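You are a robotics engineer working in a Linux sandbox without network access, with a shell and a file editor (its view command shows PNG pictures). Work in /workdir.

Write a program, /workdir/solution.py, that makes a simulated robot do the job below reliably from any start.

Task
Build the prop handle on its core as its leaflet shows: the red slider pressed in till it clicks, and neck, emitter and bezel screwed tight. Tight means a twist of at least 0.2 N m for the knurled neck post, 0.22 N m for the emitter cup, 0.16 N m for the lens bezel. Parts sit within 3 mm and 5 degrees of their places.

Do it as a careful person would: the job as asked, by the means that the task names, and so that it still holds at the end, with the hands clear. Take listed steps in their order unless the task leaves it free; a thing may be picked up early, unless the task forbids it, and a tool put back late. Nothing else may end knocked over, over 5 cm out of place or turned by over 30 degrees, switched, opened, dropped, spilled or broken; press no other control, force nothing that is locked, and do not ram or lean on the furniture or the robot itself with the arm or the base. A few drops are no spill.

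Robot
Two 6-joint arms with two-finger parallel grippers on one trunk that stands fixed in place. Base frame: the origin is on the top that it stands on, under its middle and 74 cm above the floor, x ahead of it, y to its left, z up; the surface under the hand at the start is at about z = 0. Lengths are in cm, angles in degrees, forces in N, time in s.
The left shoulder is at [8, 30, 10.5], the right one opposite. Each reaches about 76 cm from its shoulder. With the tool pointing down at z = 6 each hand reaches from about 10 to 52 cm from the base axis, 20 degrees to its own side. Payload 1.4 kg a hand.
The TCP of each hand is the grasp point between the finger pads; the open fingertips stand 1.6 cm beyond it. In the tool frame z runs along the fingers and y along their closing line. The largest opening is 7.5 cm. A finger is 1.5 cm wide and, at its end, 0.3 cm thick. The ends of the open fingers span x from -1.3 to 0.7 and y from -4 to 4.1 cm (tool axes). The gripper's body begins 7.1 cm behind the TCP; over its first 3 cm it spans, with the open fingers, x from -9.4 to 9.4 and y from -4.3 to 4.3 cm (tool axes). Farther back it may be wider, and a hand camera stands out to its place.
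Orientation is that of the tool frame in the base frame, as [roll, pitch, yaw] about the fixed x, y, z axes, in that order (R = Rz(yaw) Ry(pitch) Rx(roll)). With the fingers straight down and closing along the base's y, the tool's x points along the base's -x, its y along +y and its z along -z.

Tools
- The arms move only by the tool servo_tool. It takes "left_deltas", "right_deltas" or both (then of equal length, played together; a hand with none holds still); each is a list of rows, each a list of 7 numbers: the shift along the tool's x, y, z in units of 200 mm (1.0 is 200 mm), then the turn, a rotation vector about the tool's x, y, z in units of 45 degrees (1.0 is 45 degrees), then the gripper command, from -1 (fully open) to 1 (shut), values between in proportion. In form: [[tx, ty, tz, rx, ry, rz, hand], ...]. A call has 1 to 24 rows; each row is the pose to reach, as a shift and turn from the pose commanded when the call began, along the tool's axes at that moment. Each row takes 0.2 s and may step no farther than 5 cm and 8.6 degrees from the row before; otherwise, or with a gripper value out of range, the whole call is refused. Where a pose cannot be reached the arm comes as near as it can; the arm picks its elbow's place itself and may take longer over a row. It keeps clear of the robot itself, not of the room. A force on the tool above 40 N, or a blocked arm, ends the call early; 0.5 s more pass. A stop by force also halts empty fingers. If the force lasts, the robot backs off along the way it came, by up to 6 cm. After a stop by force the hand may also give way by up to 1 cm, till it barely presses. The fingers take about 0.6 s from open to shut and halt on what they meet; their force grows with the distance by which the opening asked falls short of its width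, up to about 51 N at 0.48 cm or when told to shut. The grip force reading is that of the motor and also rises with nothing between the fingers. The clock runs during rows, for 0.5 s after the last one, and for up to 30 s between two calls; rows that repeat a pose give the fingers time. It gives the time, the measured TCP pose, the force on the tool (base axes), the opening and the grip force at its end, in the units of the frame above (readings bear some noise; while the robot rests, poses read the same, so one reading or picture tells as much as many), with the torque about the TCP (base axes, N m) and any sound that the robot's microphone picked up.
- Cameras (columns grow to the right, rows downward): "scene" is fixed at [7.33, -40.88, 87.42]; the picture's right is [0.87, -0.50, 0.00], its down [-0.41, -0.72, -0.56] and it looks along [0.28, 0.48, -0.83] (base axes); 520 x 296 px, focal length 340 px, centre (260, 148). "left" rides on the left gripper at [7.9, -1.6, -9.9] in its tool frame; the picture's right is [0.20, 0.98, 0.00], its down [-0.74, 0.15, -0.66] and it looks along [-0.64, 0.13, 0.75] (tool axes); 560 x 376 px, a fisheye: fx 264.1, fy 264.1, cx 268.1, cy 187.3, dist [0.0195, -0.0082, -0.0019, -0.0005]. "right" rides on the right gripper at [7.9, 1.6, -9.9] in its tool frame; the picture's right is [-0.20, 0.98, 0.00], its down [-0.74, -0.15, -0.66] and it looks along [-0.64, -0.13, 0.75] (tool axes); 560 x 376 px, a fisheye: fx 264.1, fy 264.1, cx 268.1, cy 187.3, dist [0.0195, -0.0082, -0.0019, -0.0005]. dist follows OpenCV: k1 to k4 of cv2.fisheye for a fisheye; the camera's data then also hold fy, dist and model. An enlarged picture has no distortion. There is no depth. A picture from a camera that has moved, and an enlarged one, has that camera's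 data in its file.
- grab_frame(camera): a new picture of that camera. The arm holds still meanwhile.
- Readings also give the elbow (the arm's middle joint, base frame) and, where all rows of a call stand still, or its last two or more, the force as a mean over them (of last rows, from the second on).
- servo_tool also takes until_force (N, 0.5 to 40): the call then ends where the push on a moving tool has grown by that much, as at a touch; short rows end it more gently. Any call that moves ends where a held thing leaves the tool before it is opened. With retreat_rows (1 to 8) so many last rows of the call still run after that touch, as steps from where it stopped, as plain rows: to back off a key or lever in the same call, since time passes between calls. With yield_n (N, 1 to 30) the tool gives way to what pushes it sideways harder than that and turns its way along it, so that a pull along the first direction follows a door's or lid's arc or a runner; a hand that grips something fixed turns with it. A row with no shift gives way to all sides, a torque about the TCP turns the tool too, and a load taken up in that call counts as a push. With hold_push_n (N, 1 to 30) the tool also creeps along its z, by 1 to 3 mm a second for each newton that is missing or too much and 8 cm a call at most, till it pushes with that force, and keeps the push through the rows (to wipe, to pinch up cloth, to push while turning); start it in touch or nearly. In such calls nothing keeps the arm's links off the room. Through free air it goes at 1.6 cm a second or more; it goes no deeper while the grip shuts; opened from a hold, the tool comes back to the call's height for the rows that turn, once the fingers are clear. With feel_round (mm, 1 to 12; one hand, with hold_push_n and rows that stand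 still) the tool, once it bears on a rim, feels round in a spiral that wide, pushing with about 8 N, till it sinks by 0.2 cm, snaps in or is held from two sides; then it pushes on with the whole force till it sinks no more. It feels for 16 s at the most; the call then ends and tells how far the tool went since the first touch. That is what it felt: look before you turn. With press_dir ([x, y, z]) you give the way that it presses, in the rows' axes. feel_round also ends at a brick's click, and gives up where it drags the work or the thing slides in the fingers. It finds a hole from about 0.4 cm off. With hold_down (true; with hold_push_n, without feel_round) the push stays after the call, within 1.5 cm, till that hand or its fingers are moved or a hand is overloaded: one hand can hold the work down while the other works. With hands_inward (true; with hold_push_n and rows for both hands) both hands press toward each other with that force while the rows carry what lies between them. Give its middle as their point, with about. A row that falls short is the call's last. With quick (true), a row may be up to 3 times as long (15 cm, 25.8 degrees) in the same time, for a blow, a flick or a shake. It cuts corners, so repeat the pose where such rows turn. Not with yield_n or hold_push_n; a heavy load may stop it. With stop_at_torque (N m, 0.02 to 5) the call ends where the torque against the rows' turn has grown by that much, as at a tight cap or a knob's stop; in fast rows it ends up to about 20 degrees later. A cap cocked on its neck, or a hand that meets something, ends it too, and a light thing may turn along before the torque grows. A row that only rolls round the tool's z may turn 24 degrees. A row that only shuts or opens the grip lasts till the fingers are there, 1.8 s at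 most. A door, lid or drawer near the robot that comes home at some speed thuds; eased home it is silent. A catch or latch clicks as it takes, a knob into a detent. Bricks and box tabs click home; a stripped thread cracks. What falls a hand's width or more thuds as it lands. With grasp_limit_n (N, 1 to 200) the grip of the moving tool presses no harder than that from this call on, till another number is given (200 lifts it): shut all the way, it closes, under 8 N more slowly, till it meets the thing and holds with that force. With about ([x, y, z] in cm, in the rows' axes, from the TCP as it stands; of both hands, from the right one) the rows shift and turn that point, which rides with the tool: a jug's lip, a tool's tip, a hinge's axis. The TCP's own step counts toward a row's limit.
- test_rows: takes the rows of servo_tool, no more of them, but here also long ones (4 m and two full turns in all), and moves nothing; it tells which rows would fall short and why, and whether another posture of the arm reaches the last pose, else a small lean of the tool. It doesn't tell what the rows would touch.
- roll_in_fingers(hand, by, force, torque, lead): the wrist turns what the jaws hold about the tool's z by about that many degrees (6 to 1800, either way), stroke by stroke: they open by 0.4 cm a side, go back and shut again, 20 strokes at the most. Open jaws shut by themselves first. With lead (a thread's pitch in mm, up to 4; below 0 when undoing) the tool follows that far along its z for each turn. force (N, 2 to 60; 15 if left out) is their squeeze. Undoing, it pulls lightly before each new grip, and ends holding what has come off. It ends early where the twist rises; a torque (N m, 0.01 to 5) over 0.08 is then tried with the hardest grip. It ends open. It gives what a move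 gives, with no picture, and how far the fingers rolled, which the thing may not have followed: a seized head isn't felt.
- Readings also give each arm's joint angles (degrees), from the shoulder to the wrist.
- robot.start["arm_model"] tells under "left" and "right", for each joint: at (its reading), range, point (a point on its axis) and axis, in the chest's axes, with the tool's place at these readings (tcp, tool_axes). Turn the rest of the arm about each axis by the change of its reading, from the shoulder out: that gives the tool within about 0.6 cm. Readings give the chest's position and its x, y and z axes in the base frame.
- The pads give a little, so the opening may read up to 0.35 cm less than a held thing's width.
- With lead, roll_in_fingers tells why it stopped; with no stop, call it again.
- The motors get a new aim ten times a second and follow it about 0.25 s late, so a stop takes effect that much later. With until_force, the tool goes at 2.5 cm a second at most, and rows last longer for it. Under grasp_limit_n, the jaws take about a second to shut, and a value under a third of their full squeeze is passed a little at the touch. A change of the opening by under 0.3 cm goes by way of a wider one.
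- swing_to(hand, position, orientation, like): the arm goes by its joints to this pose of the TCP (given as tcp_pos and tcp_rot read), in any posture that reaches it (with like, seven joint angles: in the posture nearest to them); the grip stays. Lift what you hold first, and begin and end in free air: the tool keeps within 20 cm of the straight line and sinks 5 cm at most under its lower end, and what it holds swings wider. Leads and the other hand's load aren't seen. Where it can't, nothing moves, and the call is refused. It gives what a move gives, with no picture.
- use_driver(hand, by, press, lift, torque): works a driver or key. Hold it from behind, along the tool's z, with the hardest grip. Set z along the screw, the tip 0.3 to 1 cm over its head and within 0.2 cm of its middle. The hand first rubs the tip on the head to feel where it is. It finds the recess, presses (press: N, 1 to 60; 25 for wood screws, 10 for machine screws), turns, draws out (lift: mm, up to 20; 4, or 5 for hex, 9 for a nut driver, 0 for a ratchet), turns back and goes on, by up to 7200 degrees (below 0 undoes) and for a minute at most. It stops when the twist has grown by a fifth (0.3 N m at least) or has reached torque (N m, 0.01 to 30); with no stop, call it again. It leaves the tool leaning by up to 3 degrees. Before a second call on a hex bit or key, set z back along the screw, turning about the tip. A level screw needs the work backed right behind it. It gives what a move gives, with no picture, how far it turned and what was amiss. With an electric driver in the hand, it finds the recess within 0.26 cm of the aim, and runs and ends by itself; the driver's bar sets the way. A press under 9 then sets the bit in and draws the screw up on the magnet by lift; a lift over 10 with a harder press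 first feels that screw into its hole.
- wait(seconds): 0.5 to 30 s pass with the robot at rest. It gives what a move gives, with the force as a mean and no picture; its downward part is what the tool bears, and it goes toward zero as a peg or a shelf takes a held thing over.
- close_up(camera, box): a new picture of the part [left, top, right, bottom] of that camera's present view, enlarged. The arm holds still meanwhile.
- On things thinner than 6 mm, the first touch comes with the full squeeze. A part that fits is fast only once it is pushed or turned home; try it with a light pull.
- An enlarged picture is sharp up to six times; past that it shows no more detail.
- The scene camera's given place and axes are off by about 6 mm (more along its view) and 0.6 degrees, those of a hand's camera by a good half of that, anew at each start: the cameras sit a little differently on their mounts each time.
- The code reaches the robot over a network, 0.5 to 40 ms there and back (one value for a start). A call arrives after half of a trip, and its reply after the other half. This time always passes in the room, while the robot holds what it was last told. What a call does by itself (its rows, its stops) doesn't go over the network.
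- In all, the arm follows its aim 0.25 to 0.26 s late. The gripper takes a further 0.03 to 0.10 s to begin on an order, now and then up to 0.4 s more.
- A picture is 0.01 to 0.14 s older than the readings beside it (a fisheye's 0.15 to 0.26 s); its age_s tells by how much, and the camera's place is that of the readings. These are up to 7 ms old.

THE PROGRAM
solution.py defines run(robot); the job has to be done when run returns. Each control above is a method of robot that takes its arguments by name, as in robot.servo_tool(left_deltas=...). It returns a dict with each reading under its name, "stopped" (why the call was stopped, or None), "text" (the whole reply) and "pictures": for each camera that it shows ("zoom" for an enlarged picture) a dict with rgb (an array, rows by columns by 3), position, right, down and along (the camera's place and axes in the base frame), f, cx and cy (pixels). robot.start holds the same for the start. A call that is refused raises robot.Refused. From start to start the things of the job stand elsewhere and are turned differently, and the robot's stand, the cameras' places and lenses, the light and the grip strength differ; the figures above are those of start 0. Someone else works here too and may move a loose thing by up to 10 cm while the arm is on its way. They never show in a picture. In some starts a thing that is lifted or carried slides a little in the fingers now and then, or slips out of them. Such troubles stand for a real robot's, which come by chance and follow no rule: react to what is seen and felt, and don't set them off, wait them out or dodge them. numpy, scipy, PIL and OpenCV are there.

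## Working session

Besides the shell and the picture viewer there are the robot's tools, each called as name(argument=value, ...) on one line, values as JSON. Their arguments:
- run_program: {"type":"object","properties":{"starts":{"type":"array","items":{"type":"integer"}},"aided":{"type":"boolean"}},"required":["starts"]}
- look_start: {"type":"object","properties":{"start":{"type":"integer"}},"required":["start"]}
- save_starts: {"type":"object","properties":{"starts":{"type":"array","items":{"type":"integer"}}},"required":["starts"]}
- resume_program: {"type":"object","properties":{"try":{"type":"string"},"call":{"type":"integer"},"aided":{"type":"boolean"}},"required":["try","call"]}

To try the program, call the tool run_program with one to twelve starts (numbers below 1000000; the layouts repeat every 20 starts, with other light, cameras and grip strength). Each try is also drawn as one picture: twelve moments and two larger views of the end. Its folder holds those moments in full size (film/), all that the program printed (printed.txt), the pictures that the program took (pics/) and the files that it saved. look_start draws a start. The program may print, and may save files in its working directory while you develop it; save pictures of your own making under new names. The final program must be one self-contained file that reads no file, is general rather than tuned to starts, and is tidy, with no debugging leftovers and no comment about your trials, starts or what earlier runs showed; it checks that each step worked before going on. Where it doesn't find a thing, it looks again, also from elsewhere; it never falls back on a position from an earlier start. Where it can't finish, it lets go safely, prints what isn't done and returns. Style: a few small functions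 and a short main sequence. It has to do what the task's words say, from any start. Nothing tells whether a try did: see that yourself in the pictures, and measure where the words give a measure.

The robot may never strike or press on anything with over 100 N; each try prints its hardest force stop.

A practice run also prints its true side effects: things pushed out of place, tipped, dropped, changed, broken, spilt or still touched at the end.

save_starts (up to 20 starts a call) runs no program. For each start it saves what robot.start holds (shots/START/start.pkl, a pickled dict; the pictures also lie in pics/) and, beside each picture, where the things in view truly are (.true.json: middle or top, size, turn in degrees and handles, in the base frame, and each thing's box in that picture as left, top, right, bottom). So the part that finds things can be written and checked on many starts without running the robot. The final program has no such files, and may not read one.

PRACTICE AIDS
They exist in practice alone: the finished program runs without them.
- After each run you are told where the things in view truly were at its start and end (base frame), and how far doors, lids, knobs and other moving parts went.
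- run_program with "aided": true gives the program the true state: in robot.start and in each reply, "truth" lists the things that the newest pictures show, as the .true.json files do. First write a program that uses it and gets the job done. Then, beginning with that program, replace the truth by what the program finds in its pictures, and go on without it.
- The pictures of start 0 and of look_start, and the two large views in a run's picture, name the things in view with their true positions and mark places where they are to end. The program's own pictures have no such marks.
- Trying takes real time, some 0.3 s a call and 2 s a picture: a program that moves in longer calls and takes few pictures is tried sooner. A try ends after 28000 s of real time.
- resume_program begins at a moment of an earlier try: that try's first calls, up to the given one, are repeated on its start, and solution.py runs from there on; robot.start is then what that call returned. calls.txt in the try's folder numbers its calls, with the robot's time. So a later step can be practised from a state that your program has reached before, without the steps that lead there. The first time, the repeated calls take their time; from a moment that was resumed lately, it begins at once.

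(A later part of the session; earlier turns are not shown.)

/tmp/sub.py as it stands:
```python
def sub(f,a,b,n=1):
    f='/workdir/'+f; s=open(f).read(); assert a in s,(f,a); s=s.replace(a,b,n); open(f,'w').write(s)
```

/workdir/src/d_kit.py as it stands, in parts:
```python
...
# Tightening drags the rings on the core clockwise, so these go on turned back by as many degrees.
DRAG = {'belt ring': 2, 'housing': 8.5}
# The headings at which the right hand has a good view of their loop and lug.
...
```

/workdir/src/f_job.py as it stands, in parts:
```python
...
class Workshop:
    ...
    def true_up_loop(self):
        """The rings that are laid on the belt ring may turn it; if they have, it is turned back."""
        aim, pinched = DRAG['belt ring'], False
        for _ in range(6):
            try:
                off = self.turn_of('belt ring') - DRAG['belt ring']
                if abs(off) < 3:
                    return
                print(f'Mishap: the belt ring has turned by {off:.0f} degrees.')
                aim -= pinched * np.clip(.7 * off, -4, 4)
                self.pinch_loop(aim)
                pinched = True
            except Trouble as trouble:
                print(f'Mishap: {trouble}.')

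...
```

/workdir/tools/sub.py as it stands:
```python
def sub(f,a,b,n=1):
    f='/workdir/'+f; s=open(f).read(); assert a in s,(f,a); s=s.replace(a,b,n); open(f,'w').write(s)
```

run_program(starts=[2,6,3,9], aided=true)

```text
start 2: the program ran to its end; ended at 1702 s after 1047 calls; force stops 0; side effects: none; picture: runs/055_start2/film.png
truly, at the start (base frame, cm): belt ring middle [29.3, 4.1, 2.3], turned -90.0 degrees; ribbed collar middle [37.1, 20.0, 2.5], turned -90.0 degrees; leather grip ring middle [21.5, 12.5, 2.8], turned -90.0 degrees; brass spacer middle [29.3, 27.5, 2.3], turned -90.0 degrees; leather grip ring middle [37.1, 5.0, 2.8], turned -90.0 degrees; brass spacer middle [21.5, 20.0, 2.3], turned -90.0 degrees; leather grip ring middle [29.3, 12.5, 2.8], turned -90.0 degrees; brass spacer middle [21.5, 5.0, 2.3], turned -90.0 degrees; leather grip ring middle [37.1, 12.5, 2.8], turned -90.0 degrees; switch housing middle [28.6, 20.0, 4.1], turned -90.0 degrees; copper ring middle [21.5, -32.6, 2.4], turned -90.0 degrees; small cooling fin middle [21.5, -17.0, 2.5], turned -90.0 degrees; medium cooling fin middle [37.1, -32.6, 2.5], turned -90.0 degrees; large cooling fin middle [29.3, -17.0, 2.5], turned -90.0 degrees; lamp module middle [12.3, -0.2, 1.2], turned -103.0 degrees; green lens middle [18.6, -8.5, 2.2], turned 99.0 degrees
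truly, at the end (base frame, cm): belt ring middle [28.5, -6.8, 3.8], turned -90.0 degrees; ribbed collar middle [28.5, -6.0, 4.6], turned -126.0 degrees; leather grip ring middle [28.5, -6.0, 5.9], turned -106.0 degrees; brass spacer middle [28.5, -6.0, 6.9], turned -141.0 degrees; leather grip ring middle [28.5, -6.0, 8.0], turned -105.0 degrees; brass spacer middle [28.5, -6.0, 9.0], turned -177.0 degrees; leather grip ring middle [28.5, -6.0, 10.1], turned -141.0 degrees; brass spacer middle [28.5, -6.0, 11.1], turned -106.0 degrees; leather grip ring middle [28.5, -6.0, 12.2], turned -146.0 degrees; switch housing middle [27.8, -6.0, 15.1], turned -89.0 degrees; copper ring middle [28.5, -6.0, 17.5], turned -136.0 degrees; small cooling fin middle [28.5, -6.0, 20.2], turned -141.0 degrees; medium cooling fin middle [28.5, -6.0, 21.2], turned -34.0 degrees; large cooling fin middle [28.5, -6.0, 22.2], turned -69.0 degrees; green lens middle [28.5, -5.9, 27.2], turned 65.0 degrees; switch slider middle [26.0, -6.1, 17.0], turned -89.0 degrees
AIM 2
TURN belt ring 11.3 true 12.0 calls 5
Mishap: the belt ring has turned by 9 degrees.
TURN belt ring 4.0 true 5.0 calls 3
AIM 11
TURN belt ring 4.5 true 5.0 calls 2
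Mishap: the belt ring has turned by -7 degrees.
TURN belt ring 7.6 true 8.0 calls 3
Mishap: the belt ring has turned by -3 degrees.
TURN belt ring 11.8 true 11.0 calls 3
AIM 2
TURN belt ring 11.6 true 11.0 calls 2
Mishap: the belt ring has turned by 10 degrees.
TURN belt ring 1.4 true 2.0 calls 3
The slider has clicked.
The neck is tight, at 0.38 N m.
The cup is tight, at 0.40 N m.
Mishap: the left arm finds no free way.
The bezel is tight, at 0.27 N m.
TURN belt ring 0.0 true 0.0 calls 4
The belt ring points 0.0 degrees off.
TURN housing 1.2 true 1.0 calls 4
The housing points 1.2 degrees off.

start 6: the program ran to its end; ended at 1850 s after 1044 calls; force stops 0; side effects: none; picture: runs/055_start6/film.png
truly, at the start (base frame, cm): belt ring middle [29.3, 9.1, 2.3], turned -90.0 degrees; ribbed collar middle [37.1, 25.0, 2.5], turned -90.0 degrees; leather grip ring middle [21.5, 17.5, 2.8], turned -90.0 degrees; brass spacer middle [29.3, 32.5, 2.3], turned -90.0 degrees; leather grip ring middle [37.1, 10.0, 2.8], turned -90.0 degrees; brass spacer middle [21.5, 25.0, 2.3], turned -90.0 degrees; leather grip ring middle [29.3, 17.5, 2.8], turned -90.0 degrees; brass spacer middle [21.5, 10.0, 2.3], turned -90.0 degrees; leather grip ring middle [37.1, 17.5, 2.8], turned -90.0 degrees; switch housing middle [28.6, 25.0, 4.1], turned -90.0 degrees; copper ring middle [21.5, -27.6, 2.4], turned -90.0 degrees; small cooling fin middle [21.5, -12.0, 2.5], turned -90.0 degrees; medium cooling fin middle [37.1, -27.6, 2.5], turned -90.0 degrees; large cooling fin middle [29.3, -12.0, 2.5], turned -90.0 degrees; lamp module middle [11.5, -18.0, 1.2], turned 146.0 degrees; green lens middle [12.2, -0.7, 1.0], turned -77.0 degrees
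truly, at the end (base frame, cm): belt ring middle [28.5, -1.8, 3.8], turned -89.0 degrees; ribbed collar middle [28.5, -1.0, 4.6], turned -128.0 degrees; leather grip ring middle [28.5, -1.0, 5.9], turned -56.0 degrees; brass spacer middle [28.5, -1.0, 6.9], turned -164.0 degrees; leather grip ring middle [28.5, -1.0, 8.0], turned -128.0 degrees; brass spacer middle [28.5, -1.0, 9.0], turned -56.0 degrees; leather grip ring middle [28.5, -1.0, 10.1], turned -128.0 degrees; brass spacer middle [28.5, -1.0, 11.1], turned -94.0 degrees; leather grip ring middle [28.5, -1.0, 12.2], turned -133.0 degrees; switch housing middle [27.8, -1.0, 15.1], turned -89.0 degrees; copper ring middle [28.5, -1.0, 17.5], turned -30.0 degrees; small cooling fin middle [28.5, -1.0, 20.2], turned -105.0 degrees; medium cooling fin middle [28.5, -1.0, 21.2], turned -62.0 degrees; large cooling fin middle [28.5, -0.9, 22.2], turned -99.0 degrees; lamp module middle [28.5, -1.0, 25.6], turned 180.0 degrees; green lens middle [28.4, -1.0, 27.2], turned -115.0 degrees
Mishap: the belt ring does not sit on the stack as it should.
Mishap: the belt ring does not sit on the stack as it should.
AIM 2
TURN belt ring 0.9 true 2.0 calls 4
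AIM 11
TURN belt ring 1.4 true 2.0 calls 2
Mishap: the belt ring has turned by -10 degrees.
TURN belt ring 8.3 true 9.0 calls 3
AIM 2
TURN belt ring 8.4 true 9.0 calls 2
Mishap: the belt ring has turned by 6 degrees.
TURN belt ring 1.2 true 3.0 calls 3
The slider has clicked.
The neck is tight, at 0.39 N m.
The cup is tight, at 0.37 N m.
Mishap: the fingers have not got hold of the lamp.
Mishap: the fingers have not got hold of the bezel.
Mishap: no grasp fits the bezel as it lay.
The bezel is tight, at 0.29 N m.
TURN belt ring 0.3 true 1.0 calls 4
The belt ring points 0.3 degrees off.
TURN housing 0.8 true 1.0 calls 4
The housing points 0.8 degrees off.

start 3: the program ran to its end; ended at 1650 s after 977 calls; force stops 0; side effects: none; picture: runs/055_start3/film.png
truly, at the start (base frame, cm): belt ring middle [29.3, 14.1, 2.3], turned -90.0 degrees; ribbed collar middle [37.1, 30.0, 2.5], turned -90.0 degrees; leather grip ring middle [21.5, 22.5, 2.8], turned -90.0 degrees; brass spacer middle [29.3, 37.5, 2.3], turned -90.0 degrees; leather grip ring middle [37.1, 15.0, 2.8], turned -90.0 degrees; brass spacer middle [21.5, 30.0, 2.3], turned -90.0 degrees; leather grip ring middle [29.3, 22.5, 2.8], turned -90.0 degrees; brass spacer middle [21.5, 15.0, 2.3], turned -90.0 degrees; leather grip ring middle [37.1, 22.5, 2.8], turned -90.0 degrees; switch housing middle [28.6, 30.0, 4.1], turned -90.0 degrees; copper ring middle [21.5, -22.6, 2.4], turned -90.0 degrees; small cooling fin middle [21.5, -7.0, 2.5], turned -90.0 degrees; medium cooling fin middle [37.1, -22.6, 2.5], turned -90.0 degrees; large cooling fin middle [29.3, -7.0, 2.5], turned -90.0 degrees; lamp module middle [14.0, -13.7, 1.2], turned 144.0 degrees; green lens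 middle [36.4, 5.7, 2.2], turned 71.0 degrees
truly, at the end (base frame, cm): belt ring middle [28.6, 3.2, 3.8], turned -85.0 degrees; ribbed collar middle [28.5, 4.0, 4.6], turned -154.0 degrees; leather grip ring middle [28.4, 4.0, 5.9], turned -46.0 degrees; brass spacer middle [28.5, 4.0, 6.9], turned -154.0 degrees; leather grip ring middle [28.5, 4.0, 8.0], turned -118.0 degrees; brass spacer middle [28.5, 4.0, 9.0], turned -82.0 degrees; leather grip ring middle [28.5, 4.0, 10.1], turned -118.0 degrees; brass spacer middle [28.5, 4.0, 11.1], turned -49.0 degrees; leather grip ring middle [28.5, 4.0, 12.2], turned -121.0 degrees; switch housing middle [27.8, 4.0, 15.1], turned -90.0 degrees; copper ring middle [28.5, 4.0, 17.5], turned -171.0 degrees; small cooling fin middle [28.5, 4.0, 20.2], turned -98.0 degrees; medium cooling fin middle [28.5, 4.0, 21.2], turned -62.0 degrees; large cooling fin middle [28.5, 4.0, 22.2], turned -100.0 degrees; lamp module middle [28.5, 4.0, 25.6], turned -153.0 degrees; green lens middle [28.5, 4.0, 27.2], turned 100.0 degrees
AIM 2
TURN belt ring 0.4 true 2.0 calls 4
AIM 11
TURN belt ring 0.4 true 2.0 calls 2
Mishap: the belt ring has turned by -11 degrees.
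TURN belt ring 9.0 true 11.0 calls 3
AIM 2
TURN belt ring 9.7 true 11.0 calls 2
Mishap: the belt ring has turned by 8 degrees.
TURN belt ring 4.4 true 6.0 calls 3
The slider has clicked.
The neck is tight, at 0.37 N m.
The cup is tight, at 0.40 N m.
Mishap: the right arm was stopped on its way: stopped in row 1 (right hand): the held thing left the tool; the commanded pose is now the measured one.
Mishap: no grasp fits the bezel as it lay.
The bezel is tight, at 0.34 N m.
TURN belt ring 3.4 true 5.0 calls 3
The belt ring points 3.4 degrees off.
TURN housing 0.2 true 0.0 calls 4
The housing points 0.2 degrees off.

start 9: the program ran to its end; ended at 1650 s after 988 calls; force stops 0; side effects: none; picture: runs/055_start9/film.png
truly, at the start (base frame, cm): belt ring middle [34.3, 9.1, 2.3], turned -90.0 degrees; ribbed collar middle [42.1, 25.0, 2.5], turned -90.0 degrees; leather grip ring middle [26.5, 17.5, 2.8], turned -90.0 degrees; brass spacer middle [34.3, 32.5, 2.3], turned -90.0 degrees; leather grip ring middle [42.1, 10.0, 2.8], turned -90.0 degrees; brass spacer middle [26.5, 25.0, 2.3], turned -90.0 degrees; leather grip ring middle [34.3, 17.5, 2.8], turned -90.0 degrees; brass spacer middle [26.5, 10.0, 2.3], turned -90.0 degrees; leather grip ring middle [42.1, 17.5, 2.8], turned -90.0 degrees; switch housing middle [33.6, 25.0, 4.1], turned -90.0 degrees; copper ring middle [26.5, -27.6, 2.4], turned -90.0 degrees; small cooling fin middle [26.5, -12.0, 2.5], turned -90.0 degrees; medium cooling fin middle [42.1, -27.6, 2.5], turned -90.0 degrees; large cooling fin middle [34.3, -12.0, 2.5], turned -90.0 degrees; lamp module middle [34.3, -46.6, 1.3], turned -10.0 degrees; green lens middle [24.6, -36.7, 2.2], turned 143.0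 degrees
truly, at the end (base frame, cm): belt ring middle [33.5, -1.8, 3.8], turned -89.0 degrees; ribbed collar middle [33.5, -1.0, 4.6], turned -120.0 degrees; leather grip ring middle [33.5, -1.0, 5.9], turned -131.0 degrees; brass spacer middle [33.5, -1.0, 6.9], turned -159.0 degrees; leather grip ring middle [33.5, -0.9, 8.0], turned -131.0 degrees; brass spacer middle [33.5, -1.0, 9.0], turned -88.0 degrees; leather grip ring middle [33.5, -1.0, 10.1], turned -131.0 degrees; brass spacer middle [33.5, -1.0, 11.1], turned -90.0 degrees; leather grip ring middle [33.5, -1.0, 12.2], turned -142.0 degrees; switch housing middle [32.8, -1.0, 15.1], turned -89.0 degrees; copper ring middle [33.5, -1.0, 17.5], turned -137.0 degrees; small cooling fin middle [33.5, -1.0, 20.2], turned -106.0 degrees; medium cooling fin middle [33.5, -1.0, 21.2], turned -69.0 degrees; large cooling fin middle [33.5, -1.0, 22.2], turned -71.0 degrees; green lens middle [33.5, -1.0, 27.2], turned 166.0 degrees; switch slider middle [31.1, -1.0, 17.0], turned -89.0 degrees
AIM 2
TURN belt ring 2.5 true 3.0 calls 4
AIM 11
TURN belt ring 3.0 true 3.0 calls 2
Mishap: the belt ring has turned by -8 degrees.
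TURN belt ring 8.3 true 9.0 calls 3
AIM 2
TURN belt ring 8.9 true 9.0 calls 2
Mishap: the belt ring has turned by 7 degrees.
TURN belt ring 1.8 true 3.0 calls 3
The slider has clicked.
The neck is tight, at 0.35 N m.
The cup is tight, at 0.38 N m.
Mishap: the fingers have not got hold of the bezel.
Mishap: the bezel is not where it was.
The bezel is tight, at 0.38 N m.
TURN belt ring 0.8 true 1.0 calls 4
The belt ring points 0.8 degrees off.
TURN housing 1.1 true 1.0 calls 4
The housing points 1.1 degrees off.
```

```bash
cd /workdir && python3 - <<'E'
import sys; sys.path.insert(0,'tools')
from sub import sub
sub('src/d_kit.py',"DRAG = {'belt ring': 2,","DRAG = {'belt ring': 1,")
sub('src/f_job.py',"""                if abs(off) < 3:
                    return""","""                if abs(off) < 2.3:
                    return""")
E
cat src/*.py > solution.py && python3 -m py_compile solution.py && python3 -m pyflakes solution.py 2>/dev/null; cp solution.py bak/final_b.py; cp -r src bak/src14; diff bak/final_a.py solution.py; grep -n "open(\|TRACE\|truth\|pickle" solution.py; md5sum solution.py
```

```text
807c807,811
< DRAG = {'belt ring': 2, 'housing': 8.5}
---
> DRAG = {'belt ring': 1, 'housing': 8.5}
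> # The headings at which the right hand has a good view of their loop and lug.
> FACING = {'belt ring': 90, 'housing': 30}
> # Where the pads are when the fingertips pinch the belt ring's loop, and how wide that is.
> LOOP, LOOP_WIDTH = (0, -2.9, .6), 2.
1486,1488c1490,1492
<     def watch(self, arm, point, work):
<         """Brings an arm to where its camera sees a point from the side of the other hand's poses (work)."""
<         best = heading_of(work[0]) - 85 * arm.side
---
>     def watch(self, arm, point, work, best=None):
>         """Brings an arm to where its camera sees a point: at about the best heading, or from the side of the other hand's poses (work)."""
>         best = heading_of(work[0]) - 85 * arm.side if best is None else best
1679a1684,1743
>     # ------------------------------------------------------------ the parts that have to point one way
> 
>     def turn_of(self, name):
>         """How far a part on the stack is turned from the leaflet's direction, as seen from its lug or loop."""
>         part = next(part for part in self.kit.stack if part.name == name)
>         lug = Body(name, part.shapes[1:], part.T)
>         rest = [Body(other.name, other.shapes[:1], other.T) if other is part else other for other in self.kit.stack]
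>         (left, eye), point = self.arms, apply(lug.T, corners_of(name, 1).mean(0))
>         self.park(left)
>         for aside in (-10, -40, 20):
>             self.watch(eye, point, [left.T], FACING[name] + aside)
>             view = eye.look(point, 5)
>             anchor = eye.register(view, rest + [self.kit.holder], self.hands() + [lug], enough=.3, doubt=.1)
>             guesses = [lug.at(lug.T @ pose(R=rot(2, turn))) for turn in range(-36, 37, 3)]
>             seen, fit = max((refit(view, guess, [.04, .04, .1], [.5, .5, 4], self.hands() + rest) for guess in guesses), key=evidence)
>             if anchor and fit.score > .37 and share_in_sight(view, seen, self.hands() + rest) > .55 and view.shows(point, 80):
>                 part.T = part.T @ pose(R=rot(2, heading_of(seen.T) - heading_of(part.T)))
>                 return heading_of(part.T)
>         raise Trouble(f'it is not to be seen which way the {name} points')
> 
>     def pinch_loop(self, turn):
>         """Brings the belt ring to a turn: the right hand's fingers close till they just touch its loop on both sides."""
>         arm, ring = self.arms[1], self.kit.stack[1]
>         loop, opening = pose(ring.p, rot(2, turn)) @ pose(LOOP), LOOP_WIDTH + 1.4 + .11 * abs(heading_of(ring.T) - turn)
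>         poses = [backed(loop @ pose(R=leaning(heading, lean)), PAD) for heading in (90, 85, 95, 80, 100) for lean in (40, 45, 50)]
>         G = next((G for G in poses if fits(arm, [G, backed(G, 2), backed(G, 4)], opening, self.kit.obstacles())), None)
>         if G is None:
>             raise Trouble('the fingers cannot get at the belt ring')
>         self.make_way(arm, [G, backed(G, 4)])
>         arm.opening = opening
>         self.travel(arm, backed(G, 4))
>         arm.follow([backed(G, 1.2)], step=1.5, rest=1)
>         if not arm.follow([G], step=.4, until_force=8)['stopped']:
>             arm.settle(G)
>             arm.grip(LOOP_WIDTH)
>         self.draw_back(arm, opening, backed(G, 4))
>         arm.rest()
> 
>     def true_up_loop(self):
>         """The rings that are laid on the belt ring may turn it; if they have, it is turned back."""
>         aim, pinched = DRAG['belt ring'], False
>         for _ in range(6):
>             try:
>                 off = self.turn_of('belt ring') - DRAG['belt ring']
>                 if abs(off) < 2.3:
>                     return
>                 print(f'Mishap: the belt ring has turned by {off:.0f} degrees.')
>                 aim -= pinched * np.clip(.7 * off, -4, 4)
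>                 self.pinch_loop(aim)
>                 pinched = True
>             except Trouble as trouble:
>                 print(f'Mishap: {trouble}.')
> 
>     def check_turns(self):
>         for name in DRAG:
>             off = self.turn_of(name)
>             print(f'The {name} points {off:.1f} degrees off.')
>             if abs(off) > 5:
>                 raise Trouble(f'the {name} does not point as the leaflet shows')
> 
1725c1789
<     shop, to_do = Workshop(robot), list(LEAFLET)
---
>     shop, to_do = Workshop(robot), [name for name, _ in LEAFLET]
1728,1730c1792,1797
<         while to_do:
<             shop.mount(*to_do[0])
<             to_do.pop(0)
---
>         for name, height in LEAFLET:
>             if name == 'housing':
>                 shop.true_up_loop()
>             shop.mount(name, height)
>             to_do.remove(name)
>         shop.check_turns()
1733c1800
<         print(f'Stopped: {trouble}. Not mounted: {", ".join(name for name, _ in to_do)}.')
---
>         print(f'Not done: {trouble}. Not mounted: {", ".join(to_do) or "none"}.')
fb64a12616dc2690e64c7e4b278fb909  solution.py
```

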